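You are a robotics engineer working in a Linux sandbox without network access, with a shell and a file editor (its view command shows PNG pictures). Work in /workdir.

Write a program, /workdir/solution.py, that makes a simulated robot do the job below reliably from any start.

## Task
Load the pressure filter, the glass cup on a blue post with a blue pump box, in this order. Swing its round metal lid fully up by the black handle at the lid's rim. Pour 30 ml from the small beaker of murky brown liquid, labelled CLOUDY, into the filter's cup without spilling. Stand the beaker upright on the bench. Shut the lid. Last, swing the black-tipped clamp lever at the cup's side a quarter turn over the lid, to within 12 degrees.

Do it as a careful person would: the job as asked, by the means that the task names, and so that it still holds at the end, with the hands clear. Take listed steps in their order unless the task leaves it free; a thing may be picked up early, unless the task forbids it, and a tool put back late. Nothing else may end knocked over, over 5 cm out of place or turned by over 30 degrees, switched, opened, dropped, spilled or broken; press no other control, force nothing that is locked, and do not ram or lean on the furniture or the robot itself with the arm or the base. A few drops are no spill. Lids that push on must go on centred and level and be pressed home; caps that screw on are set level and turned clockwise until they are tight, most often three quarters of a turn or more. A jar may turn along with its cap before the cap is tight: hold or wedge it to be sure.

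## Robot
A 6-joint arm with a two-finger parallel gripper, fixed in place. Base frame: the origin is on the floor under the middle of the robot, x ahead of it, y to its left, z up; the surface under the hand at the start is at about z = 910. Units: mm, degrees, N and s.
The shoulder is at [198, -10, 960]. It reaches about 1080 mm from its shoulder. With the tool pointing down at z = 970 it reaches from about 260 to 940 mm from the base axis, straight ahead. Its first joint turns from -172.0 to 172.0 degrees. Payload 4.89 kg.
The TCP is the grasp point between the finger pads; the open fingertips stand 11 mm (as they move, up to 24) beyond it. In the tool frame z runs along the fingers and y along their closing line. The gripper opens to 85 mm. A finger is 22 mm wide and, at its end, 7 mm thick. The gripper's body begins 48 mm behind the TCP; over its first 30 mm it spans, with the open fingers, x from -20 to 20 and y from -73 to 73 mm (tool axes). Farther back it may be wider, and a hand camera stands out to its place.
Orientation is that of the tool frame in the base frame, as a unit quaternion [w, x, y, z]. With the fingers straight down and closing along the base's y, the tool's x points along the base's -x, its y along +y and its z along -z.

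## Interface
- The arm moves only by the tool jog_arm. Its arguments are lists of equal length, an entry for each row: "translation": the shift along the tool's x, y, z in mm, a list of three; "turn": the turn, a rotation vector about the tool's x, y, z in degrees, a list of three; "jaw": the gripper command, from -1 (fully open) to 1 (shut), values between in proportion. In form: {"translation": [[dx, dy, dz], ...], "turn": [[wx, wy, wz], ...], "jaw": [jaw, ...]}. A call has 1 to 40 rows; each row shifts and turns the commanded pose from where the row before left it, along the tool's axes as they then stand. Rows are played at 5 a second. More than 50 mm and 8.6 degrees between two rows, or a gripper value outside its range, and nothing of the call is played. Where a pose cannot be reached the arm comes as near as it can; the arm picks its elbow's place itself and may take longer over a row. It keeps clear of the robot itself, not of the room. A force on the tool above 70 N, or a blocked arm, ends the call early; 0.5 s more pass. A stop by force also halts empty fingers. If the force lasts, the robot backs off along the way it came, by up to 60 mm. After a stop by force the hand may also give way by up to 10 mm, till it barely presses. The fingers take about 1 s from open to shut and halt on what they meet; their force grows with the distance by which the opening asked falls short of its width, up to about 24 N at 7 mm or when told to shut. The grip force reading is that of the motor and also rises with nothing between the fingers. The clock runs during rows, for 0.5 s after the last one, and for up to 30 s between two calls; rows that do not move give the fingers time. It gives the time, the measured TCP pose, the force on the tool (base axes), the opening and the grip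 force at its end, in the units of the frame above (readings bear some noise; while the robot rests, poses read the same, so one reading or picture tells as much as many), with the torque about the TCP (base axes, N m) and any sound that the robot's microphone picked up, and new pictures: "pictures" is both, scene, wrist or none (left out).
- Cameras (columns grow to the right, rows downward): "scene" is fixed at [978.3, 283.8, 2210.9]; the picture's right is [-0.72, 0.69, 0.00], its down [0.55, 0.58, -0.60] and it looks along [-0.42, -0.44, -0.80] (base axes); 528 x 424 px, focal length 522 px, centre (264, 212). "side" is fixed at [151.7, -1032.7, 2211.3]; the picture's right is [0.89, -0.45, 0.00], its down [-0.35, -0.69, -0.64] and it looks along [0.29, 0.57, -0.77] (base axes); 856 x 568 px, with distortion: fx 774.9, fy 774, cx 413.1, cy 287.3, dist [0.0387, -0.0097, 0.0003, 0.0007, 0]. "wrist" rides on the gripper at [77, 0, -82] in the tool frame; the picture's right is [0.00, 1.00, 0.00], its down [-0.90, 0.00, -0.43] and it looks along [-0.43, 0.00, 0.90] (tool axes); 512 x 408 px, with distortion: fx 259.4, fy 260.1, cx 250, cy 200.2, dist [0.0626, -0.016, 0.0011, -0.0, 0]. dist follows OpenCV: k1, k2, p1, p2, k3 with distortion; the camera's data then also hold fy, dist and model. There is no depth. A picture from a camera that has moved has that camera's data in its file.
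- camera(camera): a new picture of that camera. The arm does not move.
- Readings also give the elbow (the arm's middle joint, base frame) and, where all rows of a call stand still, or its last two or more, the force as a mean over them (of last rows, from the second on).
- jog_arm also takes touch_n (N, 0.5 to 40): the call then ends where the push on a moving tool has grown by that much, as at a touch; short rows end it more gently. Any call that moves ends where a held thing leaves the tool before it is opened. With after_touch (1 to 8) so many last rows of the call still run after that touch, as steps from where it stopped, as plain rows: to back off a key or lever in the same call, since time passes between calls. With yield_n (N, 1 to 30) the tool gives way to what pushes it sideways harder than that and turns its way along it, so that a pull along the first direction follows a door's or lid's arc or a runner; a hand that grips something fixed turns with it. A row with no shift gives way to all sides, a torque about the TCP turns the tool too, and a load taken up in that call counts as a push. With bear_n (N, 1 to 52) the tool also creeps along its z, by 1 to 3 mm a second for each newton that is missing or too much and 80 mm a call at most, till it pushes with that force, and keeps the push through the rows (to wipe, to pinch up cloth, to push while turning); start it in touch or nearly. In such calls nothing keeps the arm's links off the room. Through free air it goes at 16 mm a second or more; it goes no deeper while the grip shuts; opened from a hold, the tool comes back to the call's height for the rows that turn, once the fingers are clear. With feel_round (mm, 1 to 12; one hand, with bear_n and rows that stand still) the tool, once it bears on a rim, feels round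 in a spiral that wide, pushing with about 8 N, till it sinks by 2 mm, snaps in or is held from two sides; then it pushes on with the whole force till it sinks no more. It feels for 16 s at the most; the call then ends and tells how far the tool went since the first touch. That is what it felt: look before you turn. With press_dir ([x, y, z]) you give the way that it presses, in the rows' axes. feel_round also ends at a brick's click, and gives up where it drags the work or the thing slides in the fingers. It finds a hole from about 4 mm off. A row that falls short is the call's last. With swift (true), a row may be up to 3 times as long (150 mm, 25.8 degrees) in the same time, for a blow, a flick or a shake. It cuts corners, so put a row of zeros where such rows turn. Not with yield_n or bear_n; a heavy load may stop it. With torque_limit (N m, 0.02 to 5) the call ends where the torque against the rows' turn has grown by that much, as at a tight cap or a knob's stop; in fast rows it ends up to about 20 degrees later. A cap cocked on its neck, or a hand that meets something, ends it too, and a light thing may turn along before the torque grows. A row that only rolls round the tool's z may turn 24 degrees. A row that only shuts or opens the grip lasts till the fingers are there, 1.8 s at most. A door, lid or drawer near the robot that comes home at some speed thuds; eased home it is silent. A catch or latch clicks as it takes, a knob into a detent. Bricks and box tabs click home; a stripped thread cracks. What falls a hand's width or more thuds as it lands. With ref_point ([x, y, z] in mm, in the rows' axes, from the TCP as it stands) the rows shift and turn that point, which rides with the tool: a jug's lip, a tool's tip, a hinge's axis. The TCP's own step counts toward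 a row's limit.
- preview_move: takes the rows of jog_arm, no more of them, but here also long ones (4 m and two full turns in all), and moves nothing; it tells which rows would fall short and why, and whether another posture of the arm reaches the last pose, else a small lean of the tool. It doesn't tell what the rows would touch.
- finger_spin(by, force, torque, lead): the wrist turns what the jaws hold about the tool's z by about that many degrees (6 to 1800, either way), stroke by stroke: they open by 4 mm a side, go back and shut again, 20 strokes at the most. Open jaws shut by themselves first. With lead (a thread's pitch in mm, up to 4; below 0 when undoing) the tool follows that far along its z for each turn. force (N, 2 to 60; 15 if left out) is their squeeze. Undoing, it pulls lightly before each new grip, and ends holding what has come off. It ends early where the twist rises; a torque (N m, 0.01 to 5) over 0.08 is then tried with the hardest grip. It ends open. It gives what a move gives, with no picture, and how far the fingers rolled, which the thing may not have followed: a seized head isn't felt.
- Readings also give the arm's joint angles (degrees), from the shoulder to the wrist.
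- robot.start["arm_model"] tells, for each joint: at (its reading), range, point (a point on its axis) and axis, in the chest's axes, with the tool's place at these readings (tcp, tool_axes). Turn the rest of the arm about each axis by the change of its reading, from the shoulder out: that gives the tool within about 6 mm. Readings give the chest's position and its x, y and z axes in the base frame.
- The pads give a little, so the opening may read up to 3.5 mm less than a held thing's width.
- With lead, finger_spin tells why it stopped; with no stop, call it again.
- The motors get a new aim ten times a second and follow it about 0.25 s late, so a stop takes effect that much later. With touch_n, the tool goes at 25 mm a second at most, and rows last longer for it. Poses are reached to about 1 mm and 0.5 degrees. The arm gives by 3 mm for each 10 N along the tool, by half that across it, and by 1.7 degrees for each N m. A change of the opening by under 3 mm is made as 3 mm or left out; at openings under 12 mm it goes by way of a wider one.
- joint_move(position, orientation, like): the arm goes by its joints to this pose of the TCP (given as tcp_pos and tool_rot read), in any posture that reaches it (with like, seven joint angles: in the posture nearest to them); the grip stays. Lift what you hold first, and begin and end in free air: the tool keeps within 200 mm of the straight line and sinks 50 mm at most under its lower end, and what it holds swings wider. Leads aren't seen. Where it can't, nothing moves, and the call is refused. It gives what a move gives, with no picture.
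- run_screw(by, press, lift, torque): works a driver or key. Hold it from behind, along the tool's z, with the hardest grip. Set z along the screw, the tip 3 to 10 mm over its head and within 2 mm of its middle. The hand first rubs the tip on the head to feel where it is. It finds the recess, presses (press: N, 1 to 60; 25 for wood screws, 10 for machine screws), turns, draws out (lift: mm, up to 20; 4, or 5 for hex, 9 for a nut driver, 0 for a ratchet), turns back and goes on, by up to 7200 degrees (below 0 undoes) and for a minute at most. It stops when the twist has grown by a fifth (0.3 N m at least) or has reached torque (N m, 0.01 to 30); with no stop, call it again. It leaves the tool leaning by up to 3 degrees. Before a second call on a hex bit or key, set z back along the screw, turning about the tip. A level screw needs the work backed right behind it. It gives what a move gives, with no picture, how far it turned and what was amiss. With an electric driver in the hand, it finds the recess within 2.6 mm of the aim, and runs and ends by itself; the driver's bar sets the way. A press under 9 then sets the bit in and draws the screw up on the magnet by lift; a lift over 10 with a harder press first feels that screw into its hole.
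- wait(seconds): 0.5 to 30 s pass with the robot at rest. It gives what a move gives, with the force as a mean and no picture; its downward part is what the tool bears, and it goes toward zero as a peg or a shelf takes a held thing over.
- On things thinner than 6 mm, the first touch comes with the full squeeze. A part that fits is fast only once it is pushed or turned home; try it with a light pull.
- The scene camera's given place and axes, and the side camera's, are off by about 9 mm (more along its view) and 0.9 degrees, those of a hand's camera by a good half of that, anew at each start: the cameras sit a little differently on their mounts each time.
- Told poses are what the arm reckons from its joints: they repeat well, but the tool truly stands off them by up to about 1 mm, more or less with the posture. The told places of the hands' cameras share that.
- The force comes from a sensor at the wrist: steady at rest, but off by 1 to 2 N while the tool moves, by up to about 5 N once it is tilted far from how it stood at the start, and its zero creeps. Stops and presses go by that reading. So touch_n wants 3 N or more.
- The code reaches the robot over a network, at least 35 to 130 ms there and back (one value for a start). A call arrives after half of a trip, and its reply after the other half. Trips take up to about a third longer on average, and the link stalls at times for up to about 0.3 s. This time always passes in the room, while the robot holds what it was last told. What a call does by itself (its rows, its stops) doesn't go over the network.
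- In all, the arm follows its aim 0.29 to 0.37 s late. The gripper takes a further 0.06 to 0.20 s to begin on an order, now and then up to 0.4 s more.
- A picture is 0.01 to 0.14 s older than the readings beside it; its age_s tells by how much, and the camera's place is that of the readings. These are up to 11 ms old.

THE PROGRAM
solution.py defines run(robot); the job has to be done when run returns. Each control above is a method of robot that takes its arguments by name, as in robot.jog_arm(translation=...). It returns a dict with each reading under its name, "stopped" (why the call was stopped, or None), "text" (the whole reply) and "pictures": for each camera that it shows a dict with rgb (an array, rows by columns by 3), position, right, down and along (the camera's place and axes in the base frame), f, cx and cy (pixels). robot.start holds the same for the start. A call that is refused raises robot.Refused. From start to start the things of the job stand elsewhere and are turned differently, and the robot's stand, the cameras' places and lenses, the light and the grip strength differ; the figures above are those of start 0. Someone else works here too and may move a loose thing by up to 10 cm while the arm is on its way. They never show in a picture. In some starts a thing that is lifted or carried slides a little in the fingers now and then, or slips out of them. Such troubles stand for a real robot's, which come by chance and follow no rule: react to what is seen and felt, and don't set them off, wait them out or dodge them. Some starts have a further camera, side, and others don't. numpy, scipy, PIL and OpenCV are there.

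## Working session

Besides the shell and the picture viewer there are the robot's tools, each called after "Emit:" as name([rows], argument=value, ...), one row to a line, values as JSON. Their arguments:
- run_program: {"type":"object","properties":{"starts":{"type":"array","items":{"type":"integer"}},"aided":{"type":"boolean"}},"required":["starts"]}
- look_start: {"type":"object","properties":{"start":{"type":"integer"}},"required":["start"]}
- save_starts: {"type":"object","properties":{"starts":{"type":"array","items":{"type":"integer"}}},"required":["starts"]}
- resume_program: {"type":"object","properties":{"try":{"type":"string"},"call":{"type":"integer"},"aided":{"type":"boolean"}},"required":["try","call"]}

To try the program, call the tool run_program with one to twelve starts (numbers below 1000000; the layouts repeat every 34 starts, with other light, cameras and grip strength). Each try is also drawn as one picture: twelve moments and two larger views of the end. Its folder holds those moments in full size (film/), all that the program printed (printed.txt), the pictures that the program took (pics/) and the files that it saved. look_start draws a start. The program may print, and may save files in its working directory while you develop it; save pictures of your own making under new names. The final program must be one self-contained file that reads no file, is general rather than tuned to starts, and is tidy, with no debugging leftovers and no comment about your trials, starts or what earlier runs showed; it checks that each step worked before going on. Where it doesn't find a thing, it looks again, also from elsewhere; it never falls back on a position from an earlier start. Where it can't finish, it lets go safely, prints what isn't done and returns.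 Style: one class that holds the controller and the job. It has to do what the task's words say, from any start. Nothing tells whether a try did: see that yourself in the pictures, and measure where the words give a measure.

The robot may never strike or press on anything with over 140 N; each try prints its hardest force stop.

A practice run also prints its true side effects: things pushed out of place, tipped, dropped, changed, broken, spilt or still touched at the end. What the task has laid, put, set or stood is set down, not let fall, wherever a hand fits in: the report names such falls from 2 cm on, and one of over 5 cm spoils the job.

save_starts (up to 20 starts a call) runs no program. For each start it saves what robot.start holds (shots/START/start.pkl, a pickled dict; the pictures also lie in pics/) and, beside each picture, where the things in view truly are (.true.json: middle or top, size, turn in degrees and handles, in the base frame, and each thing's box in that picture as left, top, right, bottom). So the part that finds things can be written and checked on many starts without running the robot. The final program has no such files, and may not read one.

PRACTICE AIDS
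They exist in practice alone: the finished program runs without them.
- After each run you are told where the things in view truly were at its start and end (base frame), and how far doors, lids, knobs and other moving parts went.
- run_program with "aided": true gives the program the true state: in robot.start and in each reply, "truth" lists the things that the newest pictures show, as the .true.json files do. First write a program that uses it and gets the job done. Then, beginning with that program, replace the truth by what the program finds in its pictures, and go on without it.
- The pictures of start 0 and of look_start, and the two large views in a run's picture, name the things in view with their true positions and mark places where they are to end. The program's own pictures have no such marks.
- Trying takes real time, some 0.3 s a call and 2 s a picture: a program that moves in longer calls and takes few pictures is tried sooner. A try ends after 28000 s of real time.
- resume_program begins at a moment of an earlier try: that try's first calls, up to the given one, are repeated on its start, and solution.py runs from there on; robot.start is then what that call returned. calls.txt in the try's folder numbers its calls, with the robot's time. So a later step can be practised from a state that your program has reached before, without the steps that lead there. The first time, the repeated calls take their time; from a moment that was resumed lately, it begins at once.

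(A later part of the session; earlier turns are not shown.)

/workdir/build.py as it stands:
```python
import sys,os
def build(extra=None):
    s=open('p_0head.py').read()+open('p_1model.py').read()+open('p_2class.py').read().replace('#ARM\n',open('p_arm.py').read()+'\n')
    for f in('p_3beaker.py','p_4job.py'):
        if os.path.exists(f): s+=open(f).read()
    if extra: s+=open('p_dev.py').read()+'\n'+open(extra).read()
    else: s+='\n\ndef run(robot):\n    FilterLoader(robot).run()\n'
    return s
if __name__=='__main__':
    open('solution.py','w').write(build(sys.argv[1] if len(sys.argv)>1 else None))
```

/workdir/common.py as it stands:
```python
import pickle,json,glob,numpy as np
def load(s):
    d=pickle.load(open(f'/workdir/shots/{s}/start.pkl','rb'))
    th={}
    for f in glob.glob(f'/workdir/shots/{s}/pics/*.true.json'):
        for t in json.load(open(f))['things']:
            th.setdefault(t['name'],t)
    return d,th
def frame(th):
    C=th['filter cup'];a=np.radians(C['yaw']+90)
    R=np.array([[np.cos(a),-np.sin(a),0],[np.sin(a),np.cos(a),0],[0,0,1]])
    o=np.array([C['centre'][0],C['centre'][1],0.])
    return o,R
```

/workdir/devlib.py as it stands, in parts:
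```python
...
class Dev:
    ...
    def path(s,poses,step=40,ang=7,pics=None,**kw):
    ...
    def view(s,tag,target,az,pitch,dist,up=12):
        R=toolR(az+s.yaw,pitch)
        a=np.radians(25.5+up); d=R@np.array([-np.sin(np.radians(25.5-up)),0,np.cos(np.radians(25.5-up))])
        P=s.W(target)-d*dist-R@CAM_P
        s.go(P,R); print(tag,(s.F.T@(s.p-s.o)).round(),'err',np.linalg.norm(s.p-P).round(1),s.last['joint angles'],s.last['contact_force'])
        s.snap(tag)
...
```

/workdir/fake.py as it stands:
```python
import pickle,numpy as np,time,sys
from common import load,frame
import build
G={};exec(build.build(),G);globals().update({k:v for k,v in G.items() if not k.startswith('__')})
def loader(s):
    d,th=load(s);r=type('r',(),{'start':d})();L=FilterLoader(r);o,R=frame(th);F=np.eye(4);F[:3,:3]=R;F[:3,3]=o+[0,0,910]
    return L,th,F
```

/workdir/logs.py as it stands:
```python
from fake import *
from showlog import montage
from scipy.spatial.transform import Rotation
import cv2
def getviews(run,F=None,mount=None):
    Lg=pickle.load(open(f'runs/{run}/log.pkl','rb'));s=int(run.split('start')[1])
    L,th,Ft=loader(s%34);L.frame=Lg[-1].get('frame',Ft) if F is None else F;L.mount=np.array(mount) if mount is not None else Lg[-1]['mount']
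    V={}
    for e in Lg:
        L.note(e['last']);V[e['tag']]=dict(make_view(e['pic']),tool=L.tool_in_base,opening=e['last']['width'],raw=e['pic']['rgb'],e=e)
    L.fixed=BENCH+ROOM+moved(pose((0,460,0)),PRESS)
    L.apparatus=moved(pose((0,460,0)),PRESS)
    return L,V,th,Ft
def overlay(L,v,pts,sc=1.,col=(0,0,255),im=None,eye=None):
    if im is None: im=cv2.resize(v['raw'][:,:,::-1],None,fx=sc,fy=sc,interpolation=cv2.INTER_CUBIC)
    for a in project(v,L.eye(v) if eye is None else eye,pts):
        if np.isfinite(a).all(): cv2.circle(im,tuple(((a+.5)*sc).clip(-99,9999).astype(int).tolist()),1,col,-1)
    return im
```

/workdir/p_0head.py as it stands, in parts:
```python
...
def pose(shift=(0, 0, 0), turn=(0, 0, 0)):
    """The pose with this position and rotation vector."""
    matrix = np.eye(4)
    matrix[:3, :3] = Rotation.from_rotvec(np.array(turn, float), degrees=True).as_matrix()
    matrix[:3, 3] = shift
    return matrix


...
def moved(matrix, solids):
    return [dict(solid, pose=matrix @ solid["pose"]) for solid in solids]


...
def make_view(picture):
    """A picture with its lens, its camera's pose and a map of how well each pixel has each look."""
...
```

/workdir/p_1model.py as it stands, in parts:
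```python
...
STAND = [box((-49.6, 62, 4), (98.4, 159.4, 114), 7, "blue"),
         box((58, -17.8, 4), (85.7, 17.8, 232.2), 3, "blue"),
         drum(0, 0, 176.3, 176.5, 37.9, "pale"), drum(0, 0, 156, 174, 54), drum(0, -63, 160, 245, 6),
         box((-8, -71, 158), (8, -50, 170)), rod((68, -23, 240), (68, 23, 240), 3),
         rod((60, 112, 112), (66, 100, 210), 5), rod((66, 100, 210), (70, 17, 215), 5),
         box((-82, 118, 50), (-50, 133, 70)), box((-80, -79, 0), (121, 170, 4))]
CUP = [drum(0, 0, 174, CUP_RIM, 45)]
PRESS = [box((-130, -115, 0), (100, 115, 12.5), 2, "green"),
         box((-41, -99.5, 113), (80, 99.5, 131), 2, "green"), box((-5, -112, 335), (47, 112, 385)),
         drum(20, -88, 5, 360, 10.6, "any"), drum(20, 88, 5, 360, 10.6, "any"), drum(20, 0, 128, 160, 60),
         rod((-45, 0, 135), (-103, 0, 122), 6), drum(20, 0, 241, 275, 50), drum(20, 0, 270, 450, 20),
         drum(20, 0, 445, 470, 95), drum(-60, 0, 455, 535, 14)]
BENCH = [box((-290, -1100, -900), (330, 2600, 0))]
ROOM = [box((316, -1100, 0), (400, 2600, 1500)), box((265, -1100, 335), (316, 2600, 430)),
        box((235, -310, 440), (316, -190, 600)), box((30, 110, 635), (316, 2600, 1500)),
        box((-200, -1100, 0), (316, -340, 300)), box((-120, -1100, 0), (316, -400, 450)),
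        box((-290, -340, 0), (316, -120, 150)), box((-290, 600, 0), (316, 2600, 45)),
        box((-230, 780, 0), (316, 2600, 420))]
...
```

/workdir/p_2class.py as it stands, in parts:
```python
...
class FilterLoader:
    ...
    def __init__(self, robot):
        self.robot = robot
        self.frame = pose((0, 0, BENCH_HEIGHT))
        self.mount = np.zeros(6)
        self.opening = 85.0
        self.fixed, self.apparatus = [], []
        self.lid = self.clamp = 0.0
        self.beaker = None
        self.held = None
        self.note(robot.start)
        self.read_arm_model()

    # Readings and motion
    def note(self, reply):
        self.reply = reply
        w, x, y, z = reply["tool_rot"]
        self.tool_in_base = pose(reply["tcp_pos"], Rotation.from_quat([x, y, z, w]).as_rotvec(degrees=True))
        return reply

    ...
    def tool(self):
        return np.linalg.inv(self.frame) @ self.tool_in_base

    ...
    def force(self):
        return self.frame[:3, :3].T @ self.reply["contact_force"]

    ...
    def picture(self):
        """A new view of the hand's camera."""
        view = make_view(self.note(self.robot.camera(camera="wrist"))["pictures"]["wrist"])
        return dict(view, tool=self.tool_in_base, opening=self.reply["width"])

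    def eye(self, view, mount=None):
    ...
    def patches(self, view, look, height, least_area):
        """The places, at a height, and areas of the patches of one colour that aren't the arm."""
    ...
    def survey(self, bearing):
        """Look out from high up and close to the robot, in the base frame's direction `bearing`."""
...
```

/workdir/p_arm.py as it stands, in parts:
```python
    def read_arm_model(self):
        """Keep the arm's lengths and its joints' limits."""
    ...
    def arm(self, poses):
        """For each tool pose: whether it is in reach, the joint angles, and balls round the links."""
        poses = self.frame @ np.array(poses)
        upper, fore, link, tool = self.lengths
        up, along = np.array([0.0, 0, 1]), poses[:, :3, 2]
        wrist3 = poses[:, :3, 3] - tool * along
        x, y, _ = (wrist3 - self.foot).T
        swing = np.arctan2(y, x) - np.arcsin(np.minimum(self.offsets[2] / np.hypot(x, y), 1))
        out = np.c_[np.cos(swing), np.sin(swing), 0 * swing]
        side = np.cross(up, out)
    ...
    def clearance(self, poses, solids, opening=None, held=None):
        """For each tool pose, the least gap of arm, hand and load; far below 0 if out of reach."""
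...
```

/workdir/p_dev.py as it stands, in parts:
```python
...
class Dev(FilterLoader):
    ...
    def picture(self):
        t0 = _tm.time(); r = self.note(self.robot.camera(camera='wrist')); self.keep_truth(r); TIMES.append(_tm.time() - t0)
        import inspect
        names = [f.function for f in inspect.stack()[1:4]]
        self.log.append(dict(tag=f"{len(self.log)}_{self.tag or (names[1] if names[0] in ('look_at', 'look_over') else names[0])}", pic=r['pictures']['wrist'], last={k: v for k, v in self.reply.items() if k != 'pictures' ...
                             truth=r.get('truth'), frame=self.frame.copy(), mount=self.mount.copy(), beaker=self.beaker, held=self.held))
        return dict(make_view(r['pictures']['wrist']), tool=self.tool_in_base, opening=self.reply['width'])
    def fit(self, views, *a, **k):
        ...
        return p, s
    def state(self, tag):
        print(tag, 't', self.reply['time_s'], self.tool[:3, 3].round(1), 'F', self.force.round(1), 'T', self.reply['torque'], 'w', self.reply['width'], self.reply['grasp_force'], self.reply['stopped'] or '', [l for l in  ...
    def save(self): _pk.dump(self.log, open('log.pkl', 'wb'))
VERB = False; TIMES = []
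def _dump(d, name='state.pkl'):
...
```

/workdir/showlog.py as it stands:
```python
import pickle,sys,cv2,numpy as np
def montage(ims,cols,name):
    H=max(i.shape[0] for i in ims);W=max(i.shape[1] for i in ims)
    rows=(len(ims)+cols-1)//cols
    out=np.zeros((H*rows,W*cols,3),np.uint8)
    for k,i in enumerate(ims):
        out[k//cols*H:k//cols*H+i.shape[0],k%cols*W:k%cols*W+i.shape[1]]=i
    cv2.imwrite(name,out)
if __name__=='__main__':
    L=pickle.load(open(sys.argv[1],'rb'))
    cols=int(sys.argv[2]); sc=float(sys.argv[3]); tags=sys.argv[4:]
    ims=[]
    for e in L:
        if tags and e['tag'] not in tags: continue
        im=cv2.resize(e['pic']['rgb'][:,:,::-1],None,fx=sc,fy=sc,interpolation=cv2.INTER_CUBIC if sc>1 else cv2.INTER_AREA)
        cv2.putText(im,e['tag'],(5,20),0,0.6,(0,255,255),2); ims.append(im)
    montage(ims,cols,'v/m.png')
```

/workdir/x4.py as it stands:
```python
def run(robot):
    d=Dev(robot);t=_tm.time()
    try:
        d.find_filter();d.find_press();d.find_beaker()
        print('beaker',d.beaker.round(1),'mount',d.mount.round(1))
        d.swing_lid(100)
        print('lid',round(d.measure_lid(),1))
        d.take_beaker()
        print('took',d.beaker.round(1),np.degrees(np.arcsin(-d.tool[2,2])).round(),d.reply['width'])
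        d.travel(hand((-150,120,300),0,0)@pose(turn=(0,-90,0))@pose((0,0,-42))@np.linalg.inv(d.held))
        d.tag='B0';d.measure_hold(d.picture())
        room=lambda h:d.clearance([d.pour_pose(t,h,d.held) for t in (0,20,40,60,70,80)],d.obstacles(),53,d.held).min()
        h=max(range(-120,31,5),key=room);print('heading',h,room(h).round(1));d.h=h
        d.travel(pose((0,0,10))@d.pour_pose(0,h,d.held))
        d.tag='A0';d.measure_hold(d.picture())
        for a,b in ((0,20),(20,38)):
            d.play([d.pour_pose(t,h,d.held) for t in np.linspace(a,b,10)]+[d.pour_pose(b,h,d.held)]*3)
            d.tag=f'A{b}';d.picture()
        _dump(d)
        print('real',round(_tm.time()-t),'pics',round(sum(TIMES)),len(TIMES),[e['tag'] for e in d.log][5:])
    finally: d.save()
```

Emit:
run_program(starts=[16,4,13,27,31,10,24,18], aided=true)

```text
start 16: the program crashed; ended at 3 s after 2 calls; force stops 0; side effects: none; picture: runs/008_start16/film.png
truly, at the start (base frame, mm): lid of the pressure filter middle [671.0, -205.0, 1147.0], turned to -0.0 degrees (shut 0.0, open 100.0); small beaker middle [835.0, 257.0, 946.0], turned -51.0 degrees; filter cup middle [672.0, -205.0, 1109.0], turned -135.0 degrees; extraction bench worktop top [1211.0, 309.0, 910.0], turned -135.0 degrees; lid clamp of the pressure filter middle [624.0, -247.0, 1164.0], turned to 0.0 degrees (shut 0.0, open 90.0)
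truly, at the end (base frame, mm): lid of the pressure filter middle [671.0, -205.0, 1147.0], turned to -0.0 degrees (shut 0.0, open 100.0); small beaker middle [835.0, 257.0, 946.0], turned -51.0 degrees; filter cup middle [672.0, -205.0, 1109.0], turned -135.0 degrees; extraction bench worktop top [1211.0, 309.0, 910.0], turned -135.0 degrees; lid clamp of the pressure filter middle [624.0, -247.0, 1164.0], turned to 0.0 degrees (shut 0.0, open 90.0); filter pad middle [672.0, -205.0, 1084.0], turned 45.0 degrees; head of the copper still middle [324.0, -524.0, 1204.0], turned to -0.0 degrees (shut 0.0, open 92.0)
truly, parts that move: lid of the pressure filter turns from 0 (shut) to 100 (open) degrees: -0 at the start, -0 to -0 on the way, -0 at the end; lid clamp of the pressure filter turns from 0 (shut) to 90 (open) degrees: 0 at the start, 0 to 0 on the way, 0 at the end; head of the copper still turns from 0 (shut) to 92 (open) degrees: -0 at the start, -0 to -0 on the way, -0 at the end
Traceback (most recent call last):
  File "solution.py", line 953, in run
    d.find_filter();d.find_press();d.find_beaker()
    ~~~~~~~~~~~~~^^
  File "solution.py", line 649, in find_filter
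    view = self.survey(bearing - 8)
  File "solution.py", line 639, in survey
    return self.picture()
           ~~~~~~~~~~~~^^
  File "solution.py", line 931, in picture
    t0 = _tm.time(); r = self.note(self.robot.camera(camera='wrist')); self.keep_truth(r); TIMES.append(_tm.time() - t0)
                         ~~~~~~~~~^^^^^^^^^^^^^^^^^^^^^^^^^^^^^^^^^^^
  File "solution.py", line 335, in note
    w, x, y, z = reply["tool_rot"]
                 ~~~~~^^^^^^^^^^^^
KeyError: 'tool_rot'

start 4: the program crashed; ended at 2 s after 2 calls; force stops 0; side effects: none; picture: runs/008_start4/film.png
truly, at the start (base frame, mm): lid of the pressure filter middle [619.0, -170.0, 1147.0], turned to -0.0 degrees (shut 0.0, open 100.0); small beaker middle [748.0, 155.0, 946.0], turned 149.0 degrees; filter cup middle [620.0, -170.0, 1109.0], turned -90.0 degrees; lid clamp of the pressure filter middle [616.0, -233.0, 1164.0], turned to 0.0 degrees (shut 0.0, open 90.0); filter pad middle [620.0, -170.0, 1084.0], turned 90.0 degrees
truly, at the end (base frame, mm): lid of the pressure filter middle [619.0, -170.0, 1147.0], turned to -0.0 degrees (shut 0.0, open 100.0); small beaker middle [748.0, 155.0, 946.0], turned 149.0 degrees; filter cup middle [620.0, -170.0, 1109.0], turned -90.0 degrees; lid clamp of the pressure filter middle [616.0, -233.0, 1164.0], turned to 0.0 degrees (shut 0.0, open 90.0); filter pad middle [620.0, -170.0, 1084.0], turned 90.0 degrees; handwheel of the peel press middle [625.0, 290.0, 1376.0], turned to 0.0 degrees (shut 0.0, open 1080.0)
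truly, parts that move: lid of the pressure filter turns from 0 (shut) to 100 (open) degrees: -0 at the start, -0 to -0 on the way, -0 at the end; lid clamp of the pressure filter turns from 0 (shut) to 90 (open) degrees: 0 at the start, 0 to 0 on the way, 0 at the end; handwheel of the peel press turns from 0 (shut) to 1080 (open) degrees: 0 at the start, 0 to 0 on the way, 0 at the end
Traceback (most recent call last):
  File "solution.py", line 953, in run
    d.find_filter();d.find_press();d.find_beaker()
    ~~~~~~~~~~~~~^^
  File "solution.py", line 649, in find_filter
    view = self.survey(bearing - 8)
  File "solution.py", line 639, in survey
    return self.picture()
           ~~~~~~~~~~~~^^
  File "solution.py", line 931, in picture
    t0 = _tm.time(); r = self.note(self.robot.camera(camera='wrist')); self.keep_truth(r); TIMES.append(_tm.time() - t0)
                         ~~~~~~~~~^^^^^^^^^^^^^^^^^^^^^^^^^^^^^^^^^^^
  File "solution.py", line 335, in note
    w, x, y, z = reply["tool_rot"]
                 ~~~~~^^^^^^^^^^^^
KeyError: 'tool_rot'

start 13: the program crashed; ended at 3 s after 2 calls; force stops 0; side effects: none; picture: runs/008_start13/film.png
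truly, at the start (base frame, mm): lid of the pressure filter middle [619.0, 180.0, 1147.0], turned to -0.0 degrees (shut 0.0, open 100.0); small beaker middle [673.0, 467.0, 946.0], turned -176.0 degrees; filter cup middle [620.0, 180.0, 1109.0], turned -90.0 degrees; extraction bench worktop top [638.0, 925.0, 910.0], turned -90.0 degrees; lid clamp of the pressure filter middle [615.0, 117.0, 1164.0], turned to 0.0 degrees (shut 0.0, open 90.0)
truly, at the end (base frame, mm): lid of the pressure filter middle [619.0, 180.0, 1147.0], turned to -0.0 degrees (shut 0.0, open 100.0); small beaker middle [673.0, 467.0, 946.0], turned -176.0 degrees; filter cup middle [620.0, 180.0, 1109.0], turned -90.0 degrees; extraction bench worktop top [638.0, 925.0, 910.0], turned -90.0 degrees; lid clamp of the pressure filter middle [615.0, 117.0, 1164.0], turned to 0.0 degrees (shut 0.0, open 90.0); filter pad middle [620.0, 180.0, 1084.0], turned 90.0 degrees
truly, parts that move: lid of the pressure filter turns from 0 (shut) to 100 (open) degrees: -0 at the start, -0 to -0 on the way, -0 at the end; lid clamp of the pressure filter turns from 0 (shut) to 90 (open) degrees: 0 at the start, 0 to 0 on the way, 0 at the end
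Traceback (most recent call last):
  File "solution.py", line 953, in run
    d.find_filter();d.find_press();d.find_beaker()
    ~~~~~~~~~~~~~^^
  File "solution.py", line 649, in find_filter
    view = self.survey(bearing - 8)
  File "solution.py", line 639, in survey
    return self.picture()
           ~~~~~~~~~~~~^^
  File "solution.py", line 931, in picture
    t0 = _tm.time(); r = self.note(self.robot.camera(camera='wrist')); self.keep_truth(r); TIMES.append(_tm.time() - t0)
                         ~~~~~~~~~^^^^^^^^^^^^^^^^^^^^^^^^^^^^^^^^^^^
  File "solution.py", line 335, in note
    w, x, y, z = reply["tool_rot"]
                 ~~~~~^^^^^^^^^^^^
KeyError: 'tool_rot'

start 27: the program crashed; ended at 2 s after 1 calls; force stops 0; side effects: none; picture: runs/008_start27/film.png
truly, at the start (base frame, mm): lid of the pressure filter middle [459.0, -487.0, 1147.0], turned to -0.0 degrees (shut 0.0, open 100.0); small beaker middle [738.0, -431.0, 946.0], turned -2.0 degrees; filter cup middle [460.0, -488.0, 1109.0], turned -135.0 degrees; extraction bench worktop top [999.0, 26.0, 910.0], turned -135.0 degrees; lid clamp of the pressure filter middle [412.0, -529.0, 1164.0], turned to 0.0 degrees (shut 0.0, open 90.0); filter pad middle [460.0, -488.0, 1084.0], turned 45.0 degrees
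truly, at the end (base frame, mm): lid of the pressure filter middle [459.0, -487.0, 1147.0], turned to -0.0 degrees (shut 0.0, open 100.0); small beaker middle [738.0, -431.0, 946.0], turned -2.0 degrees; filter cup middle [460.0, -488.0, 1109.0], turned -135.0 degrees; lid clamp of the pressure filter middle [412.0, -529.0, 1164.0], turned to 0.0 degrees (shut 0.0, open 90.0); filter pad middle [460.0, -488.0, 1084.0], turned 45.0 degrees
truly, parts that move: lid of the pressure filter turns from 0 (shut) to 100 (open) degrees: -0 at the start, -0 to -0 on the way, -0 at the end; lid clamp of the pressure filter turns from 0 (shut) to 90 (open) degrees: 0 at the start, 0 to 0 on the way, 0 at the end
Traceback (most recent call last):
  File "solution.py", line 953, in run
    d.find_filter();d.find_press();d.find_beaker()
    ~~~~~~~~~~~~~^^
  File "solution.py", line 649, in find_filter
    view = self.survey(bearing - 8)
  File "solution.py", line 638, in survey
    raise Trouble("the arm could not take its lookout")
<run_path>.Trouble: the arm could not take its lookout

start 31: the program crashed; ended at 2 s after 2 calls; force stops 0; side effects: none; picture: runs/008_start31/film.png
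truly, at the start (base frame, mm): lid of the pressure filter middle [719.0, -170.0, 1147.0], turned to -0.0 degrees (shut 0.0, open 100.0); small beaker middle [839.0, 70.0, 946.0], turned 121.0 degrees; filter cup middle [720.0, -170.0, 1109.0], turned -90.0 degrees; extraction bench worktop top [738.0, 575.0, 910.0], turned -90.0 degrees; lid clamp of the pressure filter middle [716.0, -233.0, 1164.0], turned to 0.0 degrees (shut 0.0, open 90.0); filter pad middle [720.0, -170.0, 1084.0], turned 90.0 degrees
truly, at the end (base frame, mm): lid of the pressure filter middle [719.0, -170.0, 1147.0], turned to -0.0 degrees (shut 0.0, open 100.0); small beaker middle [839.0, 70.0, 946.0], turned 121.0 degrees; filter cup middle [720.0, -170.0, 1109.0], turned -90.0 degrees; extraction bench worktop top [738.0, 575.0, 910.0], turned -90.0 degrees; lid clamp of the pressure filter middle [716.0, -233.0, 1164.0], turned to 0.0 degrees (shut 0.0, open 90.0)
truly, parts that move: lid of the pressure filter turns from 0 (shut) to 100 (open) degrees: -0 at the start, -0 to -0 on the way, -0 at the end; lid clamp of the pressure filter turns from 0 (shut) to 90 (open) degrees: 0 at the start, 0 to 0 on the way, 0 at the end
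Traceback (most recent call last):
  File "solution.py", line 953, in run
    d.find_filter();d.find_press();d.find_beaker()
    ~~~~~~~~~~~~~^^
  File "solution.py", line 649, in find_filter
    view = self.survey(bearing - 8)
  File "solution.py", line 639, in survey
    return self.picture()
           ~~~~~~~~~~~~^^
  File "solution.py", line 931, in picture
    t0 = _tm.time(); r = self.note(self.robot.camera(camera='wrist')); self.keep_truth(r); TIMES.append(_tm.time() - t0)
                         ~~~~~~~~~^^^^^^^^^^^^^^^^^^^^^^^^^^^^^^^^^^^
  File "solution.py", line 335, in note
    w, x, y, z = reply["tool_rot"]
                 ~~~~~^^^^^^^^^^^^
KeyError: 'tool_rot'

start 10: the program crashed; ended at 3 s after 2 calls; force stops 0; side effects: none; picture: runs/008_start10/film.png
truly, at the start (base frame, mm): lid of the pressure filter middle [629.0, 388.0, 1147.0], turned to -0.0 degrees (shut 0.0, open 100.0); small beaker middle [417.0, 438.0, 946.0], turned -63.0 degrees; filter cup middle [629.0, 389.0, 1109.0], turned -45.0 degrees; extraction bench worktop top [115.0, 928.0, 910.0], turned -45.0 degrees; lid clamp of the pressure filter middle [671.0, 341.0, 1164.0], turned to 0.0 degrees (shut 0.0, open 90.0)
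truly, at the end (base frame, mm): lid of the pressure filter middle [629.0, 388.0, 1147.0], turned to -0.0 degrees (shut 0.0, open 100.0); small beaker middle [417.0, 438.0, 946.0], turned -63.0 degrees; filter cup middle [629.0, 389.0, 1109.0], turned -45.0 degrees; extraction bench worktop top [115.0, 928.0, 910.0], turned -45.0 degrees; lid clamp of the pressure filter middle [671.0, 341.0, 1164.0], turned to 0.0 degrees (shut 0.0, open 90.0)
truly, parts that move: lid of the pressure filter turns from 0 (shut) to 100 (open) degrees: -0 at the start, -0 to -0 on the way, -0 at the end; lid clamp of the pressure filter turns from 0 (shut) to 90 (open) degrees: 0 at the start, 0 to 0 on the way, 0 at the end
Traceback (most recent call last):
  File "solution.py", line 953, in run
    d.find_filter();d.find_press();d.find_beaker()
    ~~~~~~~~~~~~~^^
  File "solution.py", line 649, in find_filter
    view = self.survey(bearing - 8)
  File "solution.py", line 639, in survey
    return self.picture()
           ~~~~~~~~~~~~^^
  File "solution.py", line 931, in picture
    t0 = _tm.time(); r = self.note(self.robot.camera(camera='wrist')); self.keep_truth(r); TIMES.append(_tm.time() - t0)
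                         ~~~~~~~~~^^^^^^^^^^^^^^^^^^^^^^^^^^^^^^^^^^^
  File "solution.py", line 335, in note
    w, x, y, z = reply["tool_rot"]
                 ~~~~~^^^^^^^^^^^^
KeyError: 'tool_rot'

start 24: the program crashed; ended at 2 s after 2 calls; force stops 0; side effects: none; picture: runs/008_start24/film.png
truly, at the start (base frame, mm): lid of the pressure filter middle [769.0, 180.0, 1147.0], turned to -0.0 degrees (shut 0.0, open 100.0); small beaker middle [637.0, 377.0, 946.0], turned -157.0 degrees; filter cup middle [770.0, 180.0, 1109.0], turned -90.0 degrees; extraction bench worktop top [788.0, 925.0, 910.0], turned -90.0 degrees; lid clamp of the pressure filter middle [765.0, 117.0, 1164.0], turned to 0.0 degrees (shut 0.0, open 90.0)
truly, at the end (base frame, mm): lid of the pressure filter middle [769.0, 180.0, 1147.0], turned to -0.0 degrees (shut 0.0, open 100.0); small beaker middle [637.0, 377.0, 946.0], turned -157.0 degrees; filter cup middle [770.0, 180.0, 1109.0], turned -90.0 degrees; lid clamp of the pressure filter middle [765.0, 117.0, 1164.0], turned to 0.0 degrees (shut 0.0, open 90.0)
truly, parts that move: lid of the pressure filter turns from 0 (shut) to 100 (open) degrees: -0 at the start, -0 to -0 on the way, -0 at the end; lid clamp of the pressure filter turns from 0 (shut) to 90 (open) degrees: 0 at the start, 0 to 0 on the way, 0 at the end
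Traceback (most recent call last):
  File "solution.py", line 953, in run
    d.find_filter();d.find_press();d.find_beaker()
    ~~~~~~~~~~~~~^^
  File "solution.py", line 649, in find_filter
    view = self.survey(bearing - 8)
  File "solution.py", line 639, in survey
    return self.picture()
           ~~~~~~~~~~~~^^
  File "solution.py", line 931, in picture
    t0 = _tm.time(); r = self.note(self.robot.camera(camera='wrist')); self.keep_truth(r); TIMES.append(_tm.time() - t0)
                         ~~~~~~~~~^^^^^^^^^^^^^^^^^^^^^^^^^^^^^^^^^^^
  File "solution.py", line 335, in note
    w, x, y, z = reply["tool_rot"]
                 ~~~~~^^^^^^^^^^^^
KeyError: 'tool_rot'

start 18: the program crashed; ended at 3 s after 2 calls; force stops 0; side effects: none; picture: runs/008_start18/film.png
truly, at the start (base frame, mm): lid of the pressure filter middle [669.0, -220.0, 1147.0], turned to -0.0 degrees (shut 0.0, open 100.0); small beaker middle [816.0, 15.0, 946.0], turned 73.0 degrees; filter cup middle [670.0, -220.0, 1109.0], turned -90.0 degrees; extraction bench worktop top [688.0, 525.0, 910.0], turned -90.0 degrees; lid clamp of the pressure filter middle [666.0, -283.0, 1164.0], turned to 0.0 degrees (shut 0.0, open 90.0)
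truly, at the end (base frame, mm): lid of the pressure filter middle [669.0, -220.0, 1147.0], turned to -0.0 degrees (shut 0.0, open 100.0); small beaker middle [816.0, 15.0, 946.0], turned 73.0 degrees; filter cup middle [670.0, -220.0, 1109.0], turned -90.0 degrees; extraction bench worktop top [688.0, 525.0, 910.0], turned -90.0 degrees; lid clamp of the pressure filter middle [666.0, -283.0, 1164.0], turned to 0.0 degrees (shut 0.0, open 90.0); filter pad middle [670.0, -220.0, 1084.0], turned 90.0 degrees
truly, parts that move: lid of the pressure filter turns from 0 (shut) to 100 (open) degrees: -0 at the start, -0 to -0 on the way, -0 at the end; lid clamp of the pressure filter turns from 0 (shut) to 90 (open) degrees: 0 at the start, 0 to 0 on the way, 0 at the end
Traceback (most recent call last):
  File "solution.py", line 953, in run
    d.find_filter();d.find_press();d.find_beaker()
    ~~~~~~~~~~~~~^^
  File "solution.py", line 649, in find_filter
    view = self.survey(bearing - 8)
  File "solution.py", line 639, in survey
    return self.picture()
           ~~~~~~~~~~~~^^
  File "solution.py", line 931, in picture
    t0 = _tm.time(); r = self.note(self.robot.camera(camera='wrist')); self.keep_truth(r); TIMES.append(_tm.time() - t0)
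                         ~~~~~~~~~^^^^^^^^^^^^^^^^^^^^^^^^^^^^^^^^^^^
  File "solution.py", line 335, in note
    w, x, y, z = reply["tool_rot"]
                 ~~~~~^^^^^^^^^^^^
KeyError: 'tool_rot'
```

```bash
cd /workdir
python3 - <<'EOF'
s=open('p_2class.py').read()
s=s.replace('''        view = make_view(self.note(self.robot.camera(camera="wrist"))["pictures"]["wrist"])
        return dict(view, tool=self.tool_in_base, opening=self.reply["width"])
''','''        view = make_view(self.robot.camera(camera="wrist")["pictures"]["wrist"])
        return dict(view, tool=view["eye"] @ self.tool_in_camera, opening=self.reply["width"])
''')
s=s.replace('''        self.read_arm_model()
''','''        self.tool_in_camera = np.linalg.inv(make_view(robot.start["pictures"]["wrist"])["eye"]) @ self.tool_in_base
        self.read_arm_model()
''')
open('p_2class.py','w').write(s)
s=open('p_dev.py').read()
s=s.replace("r = self.note(self.robot.camera(camera='wrist'))","r = self.robot.camera(camera='wrist')")
s=s.replace("        return dict(make_view(r['pictures']['wrist']), tool=self.tool_in_base, opening=self.reply['width'])","        view = make_view(r['pictures']['wrist'])\n        return dict(view, tool=view['eye'] @ self.tool_in_camera, opening=self.reply['width'])")
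open('p_dev.py','w').write(s)
s=open('logs.py').read()
s=s.replace("L.note(e['last']);V[e['tag']]=dict(make_view(e['pic']),tool=L.tool_in_base,","L.note(e['last']);v=make_view(e['pic']);V[e['tag']]=dict(v,tool=v['eye']@L.tool_in_camera,")
s=s.replace("L,th,Ft=loader(s%34);","L,th,Ft=loader(s%34)\n    if os.path.exists(f'runs/{run}/state.pkl'): L.tool_in_camera=pickle.load(open(f'runs/{run}/state.pkl','rb')).get('tool_in_camera',L.tool_in_camera)\n    ").replace("import cv2","import cv2,os")
open('logs.py','w').write(s)
EOF
cat > t10.py <<'EOF'
from fake import *
for s in range(34):
    L,th,F=loader(s);P=[]
    def play(p,**k): P.extend(p);return True
    L.play=play;L.picture=lambda:None
    hints = [patch for picture in L.robot.start["pictures"].values() for patch in L.patches(make_view(picture), "blue", 70, 5000)]
    hints.sort(key=lambda hint: -sum(np.linalg.norm(hint[0] - other[0]) < 120 for other in hints))
    b=np.degrees(np.arctan2(hints[0][0][1],hints[0][0][0]))
    L.survey(b-8);fine,J,c,r=L.arm([L.tool]+P)
    L.frame=F;Q=[np.linalg.inv(F)@pose((0,0,910))@p for p in P]
    cl=L.clearance(Q,BENCH+ROOM+moved(pose((0,460,0)),PRESS)+STAND+CUP)
    print(s,np.round(L.robot.start['tcp_pos']),round(b),len(P),fine.all(),np.abs(np.diff(J,axis=0)).max(0).round(),cl.min().round(),L.tool_in_camera[:3,3].round(1)) if s in(27,0,1,4) or not fine.all() or np.abs(np.diff(J,axis=0)).max()>10 or cl.min()<30 else 0
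    if s==27: print(J[[0,-1]].round(),L.limits, L.robot.start['joint angles'])
EOF
python3 t10.py
```

```text
0 [ 154. -538. 1401.] -27 11 True [4. 6. 9. 3. 2. 8.] 79.0 [  0.   33.5 106.2]
1 [ 387.  -27. 1402.] 27 6 True [6. 3. 3. 5. 2. 2.] 141.0 [ -0.   33.8 106.5]
4 [ 338. -189. 1402.] -5 6 True [3. 3. 3. 4. 3. 7.] 97.0 [ -0.3  34.8 106.7]
7 [ 168. -350. 1461.] -23 8 True [ 6.  4.  6.  6.  3. 11.] 126.0 [1.000e-01 3.360e+01 1.062e+02]
8 [ 282.  266. 1433.] 24 7 True [ 8.  4.  5.  5.  3. 11.] 181.0 [  1.2  34.6 106.7]
9 [ 235. -309. 1402.] -16 7 True [ 5.  3.  3.  4.  3. 11.] 96.0 [  0.8  34.1 106.4]
23 [ 139.  362. 1429.] 32 10 True [ 8.  3.  4.  3.  3. 11.] 178.0 [  0.7  37.3 106.5]
27 [ 272. -276. 1423.] -41 10 True [2. 2. 2. 3. 2. 5.] 188.0 [  0.7  34.6 106.6]
[[-75.  -7.  51.  44.  90. -75.]
 [-86. -19.  69.  64.  79. -35.]] [[-170.  170.]
 [ -95.  112.]
 [   2.  164.]
 [ -66.  273.]
 [-170.  170.]
 [-175.  175.]] [-75.0, -6.8, 0.0, 50.6, 43.9, 90.0, -75.0]
```

```bash
cd /workdir && python3 - <<'EOF'
s=open('p_dev.py').read()
s=s.replace("    def state(self, tag):","""    def play(self, poses, **k):
        ok = super().play(poses, **k)
        if not ok and not ('touch_n' in k and self.reply['stopped'] and QUIET):
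            print('  short', len(poses), k, 'want', poses[-1][:3, 3].round(1), 'got', self.tool[:3, 3].round(1), 'F', self.force.round(1), repr(self.reply['text'].split('time_s')[0][:300]), self.reply['stopped'])
        return ok
    def state(self, tag):""").replace("VERB = False;","VERB = QUIET = False;")
open('p_dev.py','w').write(s)
s=open('x4.py').read()
s=s.replace("    finally: d.save()","    except Exception as e:\n        import traceback;print('EXC',repr(e),[(f.name,f.lineno) for f in traceback.extract_tb(e.__traceback__)])\n    finally: d.save()")
open('x4.py','w').write(s)
EOF
python3 build.py x4.py
```

```text
(no output)
```

Emit:
run_program(starts=[27,16], aided=true)

```text
start 27: the program ran to its end; ended at 2 s after 1 calls; force stops 0; side effects: none; picture: runs/009_start27/film.png
truly, at the start (base frame, mm): lid of the pressure filter middle [459.0, -487.0, 1147.0], turned to -0.0 degrees (shut 0.0, open 100.0); small beaker middle [738.0, -431.0, 946.0], turned -2.0 degrees; filter cup middle [460.0, -488.0, 1109.0], turned -135.0 degrees; extraction bench worktop top [999.0, 26.0, 910.0], turned -135.0 degrees; lid clamp of the pressure filter middle [412.0, -529.0, 1164.0], turned to 0.0 degrees (shut 0.0, open 90.0); filter pad middle [460.0, -488.0, 1084.0], turned 45.0 degrees
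truly, at the end (base frame, mm): lid of the pressure filter middle [459.0, -487.0, 1147.0], turned to -0.0 degrees (shut 0.0, open 100.0); small beaker middle [738.0, -431.0, 946.0], turned -2.0 degrees; filter cup middle [460.0, -488.0, 1109.0], turned -135.0 degrees; lid clamp of the pressure filter middle [412.0, -529.0, 1164.0], turned to 0.0 degrees (shut 0.0, open 90.0); filter pad middle [460.0, -488.0, 1084.0], turned 45.0 degrees
truly, parts that move: lid of the pressure filter turns from 0 (shut) to 100 (open) degrees: -0 at the start, -0 to -0 on the way, -0 at the end; lid clamp of the pressure filter turns from 0 (shut) to 90 (open) degrees: 0 at the start, 0 to 0 on the way, 0 at the end
  short 10 {} want [ 262.7 -301.6  500. ] got [ 270.9 -281.2  510.2] F [-0.2  0.3  0.1] '' None
EXC Trouble('the arm could not take its lookout') [('run', 960), ('find_filter', 650), ('survey', 639)]

start 16: the program ran to its end; ended at 103 s after 42 calls; force stops 0; side effects: beaker tipped; beaker is still touched; picture: runs/009_start16/film.png
truly, at the start (base frame, mm): lid of the pressure filter middle [671.0, -205.0, 1147.0], turned to -0.0 degrees (shut 0.0, open 100.0); small beaker middle [835.0, 257.0, 946.0], turned -51.0 degrees; filter cup middle [672.0, -205.0, 1109.0], turned -135.0 degrees; extraction bench worktop top [1211.0, 309.0, 910.0], turned -135.0 degrees; lid clamp of the pressure filter middle [624.0, -247.0, 1164.0], turned to 0.0 degrees (shut 0.0, open 90.0)
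truly, at the end (base frame, mm): lid of the pressure filter middle [726.0, -260.0, 1218.0], turned to 100.0 degrees (shut 0.0, open 100.0); small beaker middle [671.0, -143.0, 1186.0], turned -103.0 degrees; filter cup middle [672.0, -205.0, 1109.0], turned -135.0 degrees; extraction bench worktop top [1211.0, 309.0, 910.0], turned -135.0 degrees; lid clamp of the pressure filter middle [624.0, -247.0, 1164.0], turned to 0.0 degrees (shut 0.0, open 90.0); filter pad middle [672.0, -205.0, 1084.0], turned 45.0 degrees; pump switch of the pressure filter middle [711.0, -68.0, 971.0], turned to -0.0 degrees (shut 0.0, open 50.0); measuring jug middle [630.0, -460.0, 975.0], turned 135.0 degrees; filter pad tray middle [637.0, 112.0, 914.0], turned 45.0 degrees; filter pad middle [666.0, 141.0, 916.0], turned 45.0 degrees; platen of the peel press middle [1011.0, 106.0, 1192.0], slid to 0.0 (shut 0.0, open 100.0); small beaker middle [322.0, -209.0, 946.0], turned 45.0 degrees
truly, parts that move: lid of the pressure filter turns from 0 (shut) to 100 (open) degrees: -0 at the start, -0 to 100 on the way, 100 at the end; lid clamp of the pressure filter turns from 0 (shut) to 90 (open) degrees: 0 at the start, 0 to 0 on the way, 0 at the end; head of the copper still turns from 0 (shut) to 92 (open) degrees: -0 at the start, -0 to -0 on the way, -0 at the end; pump switch of the pressure filter turns from 0 (shut) to 50 (open) degrees: -0 at the start, -0 to -0 on the way, -0 at the end; platen of the peel press slides from 0 (shut) to 100 (open) mm: 0 at the start, 0 to 0 on the way, 0 at the end; handwheel of the peel press turns from 0 (shut) to 1080 (open) degrees: 0 at the start, 0 to 0 on the way, 0 at the end; power dial of the extraction isolator turns from 0 (shut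) to 90 (open) degrees: 90 at the start, 90 to 90 on the way, 90 at the end; top right extraction bench drawer slides from 0 (shut) to 475 (open) mm: 0 at the start, 0 to 0 on the way, 0 at the end
beaker [-210.7  441.9    0. ] mount [-1.6 -1.1  0.6  0.7 -0.5 -0.2]
lid 90.1
took [-210.1  441.9    0. ] 45.0 54.2
heading -50 8.1
real 390 pics 30 16 ['5_find_press', '6_find_beaker', '7_look_at_beaker', '8_measure_lid', '9_look_at_beaker', '10_take_beaker', '11_take_beaker', '12_B0', '13_A0', '14_A20', '15_A38']
```

```bash
cd /workdir && python3 showlog.py runs/009_start16/log.pkl 3 1.2 8_measure_lid 10_take_beaker 12_B0 13_A0 14_A20 15_A38; cat > x5.py <<'EOF'
def run(robot):
    d=Dev(robot)
    old=robot.jog_arm
    def jog(**k):
        print(robot.preview_move(**k)['text'][:700]); r=old(**k); print(r['text']); return r
    class R:
        start=robot.start; jog_arm=staticmethod(jog); camera=robot.camera
    d.robot=R
    try: d.survey(-49)
    except Trouble: pass
EOF
python3 build.py x5.py
```

```text
(no output)
```

View /workdir/v/m.png

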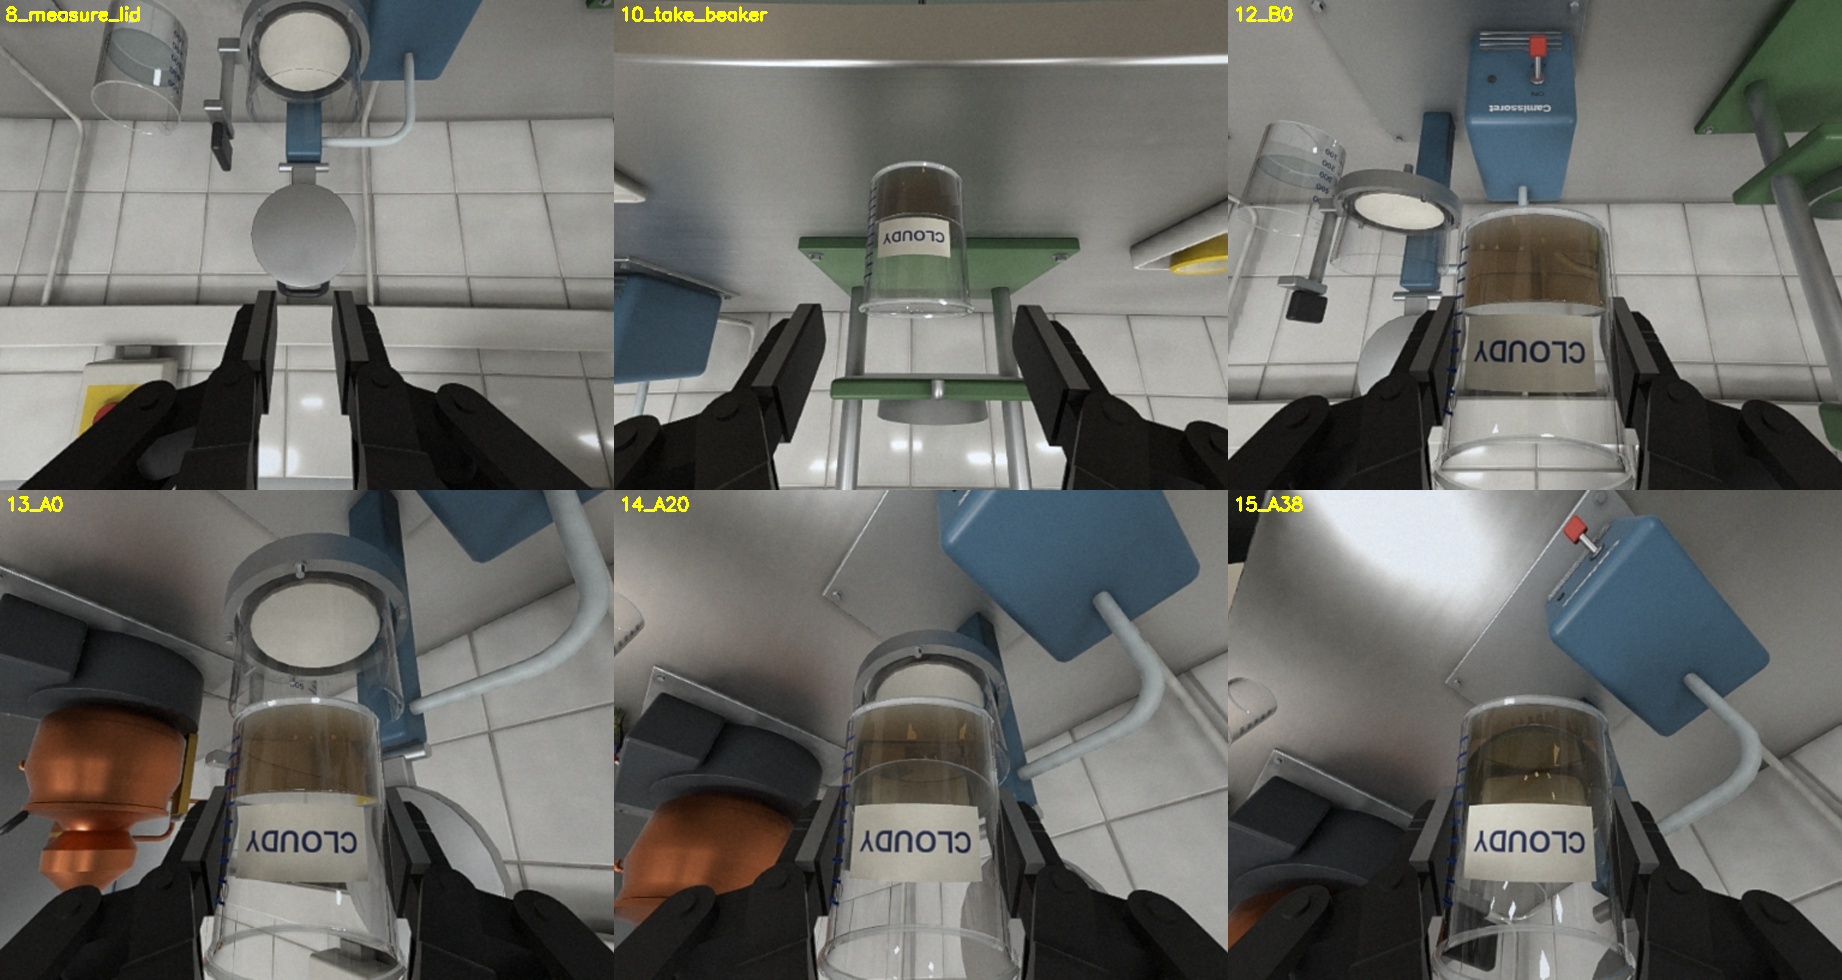

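Emit:
run_program(starts=[27], aided=true)

```text
start 27: the program ran to its end; ended at 2 s after 2 calls; force stops 0; side effects: none; picture: runs/010_start27/film.png
truly, at the start (base frame, mm): lid of the pressure filter middle [459.0, -487.0, 1147.0], turned to -0.0 degrees (shut 0.0, open 100.0); small beaker middle [738.0, -431.0, 946.0], turned -2.0 degrees; filter cup middle [460.0, -488.0, 1109.0], turned -135.0 degrees; extraction bench worktop top [999.0, 26.0, 910.0], turned -135.0 degrees; lid clamp of the pressure filter middle [412.0, -529.0, 1164.0], turned to 0.0 degrees (shut 0.0, open 90.0); filter pad middle [460.0, -488.0, 1084.0], turned 45.0 degrees
truly, at the end (base frame, mm): lid of the pressure filter middle [459.0, -487.0, 1147.0], turned to -0.0 degrees (shut 0.0, open 100.0); small beaker middle [738.0, -431.0, 946.0], turned -2.0 degrees; filter cup middle [460.0, -488.0, 1109.0], turned -135.0 degrees; lid clamp of the pressure filter middle [412.0, -529.0, 1164.0], turned to 0.0 degrees (shut 0.0, open 90.0); filter pad middle [460.0, -488.0, 1084.0], turned 45.0 degrees
truly, parts that move: lid of the pressure filter turns from 0 (shut) to 100 (open) degrees: -0 at the start, -0 to -0 on the way, -0 at the end; lid clamp of the pressure filter turns from 0 (shut) to 90 (open) degrees: 0 at the start, 0 to 0 on the way, 0 at the end
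would fall short: row 4, 5, 6, 7, 8, 9 (row 4: the arm would meet the robot's body; short by 4.0 mm and 6.0 degrees; no clear posture reaches the last pose from here; it does with the tool turned by [-19.0, 22.0, -9.0] degrees about the base axes)
time_s: 1.8
tcp_pos: [270.6, -281.2, 1420.0]
tool_rot: [0.032, 0.087, 0.996, -0.015]
contact_force: [0.1, 0.4, 0.2]
torque: [-0.06, 0.01, 0.0]
width: 85.0
grasp_force: 0.0
joint angles: [-77.9, -9.3, 0.0, 54.2, 47.6, 87.0, -67.8]
elbow: [52.1, 69.1, 1379.0]
out of reach, approached as far as the arm can: row 4 (row 4: the arm would meet the robot's body; short by 4.0 mm and 6.0 degrees)
joints allow a turn about the tool's z of: [240.0, -100.0]
chest position: [0.1, -0.3, 960.0]
chest axes: [[1.0, 0.0, 0.0], [0.0, 1.0, 0.0], [0.0, 0.0, 1.0]]
  short 10 {} want [ 262.4 -301.9  500. ] got [ 270.6 -281.2  510. ] F [0.1 0.4 0.2] '' None
```

```bash
cd /workdir && python3 - <<'EOF'
from common import load
import cv2,numpy as np
from showlog import montage
ims=[]
for s in (27,1,16,5,10,14):
    d,th=load(s)
    print(s,{k:np.round(p['position']).tolist() for k,p in d['pictures'].items() if k!='wrist'})
    im=d['pictures']['scene']['rgb'][:,:,::-1].copy();im=cv2.resize(im,(560,int(560*im.shape[0]/im.shape[1])));cv2.putText(im,str(s),(5,20),0,0.6,(0,255,255),2);ims.append(im)
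ims[5]=cv2.resize(cv2.imread('runs/010_start27/film.png')[600:,:640],(640,400))
montage(ims,3,'v/m.png')
print(d.keys(),d['arm_model'].keys())
EOF
```

```text
27 {'scene': [-277.0, -1022.0, 1823.0], 'side': [555.0, 327.0, 1650.0]}
1 {'scene': [64.0, 1036.0, 2180.0], 'side': [259.0, -407.0, 2213.0]}
16 {'scene': [1111.0, 425.0, 1855.0], 'side': [192.0, -414.0, 1854.0]}
5 {'scene': [36.0, -548.0, 1624.0], 'side': [785.0, 429.0, 1748.0]}
10 {'scene': [666.0, -229.0, 1750.0], 'side': [-393.0, 793.0, 1857.0]}
14 {'scene': [15.0, 1026.0, 1930.0], 'side': [724.0, 901.0, 1734.0]}
dict_keys(['stopped', 'text', 'time_s', 'tcp_pos', 'tool_rot', 'contact_force', 'torque', 'width', 'grasp_force', 'joint angles', 'elbow', 'chest position', 'chest axes', 'pictures', 'arm_model']) dict_keys(['at', 'range', 'point', 'axis', 'slides', 'tcp', 'tool_axes'])
```

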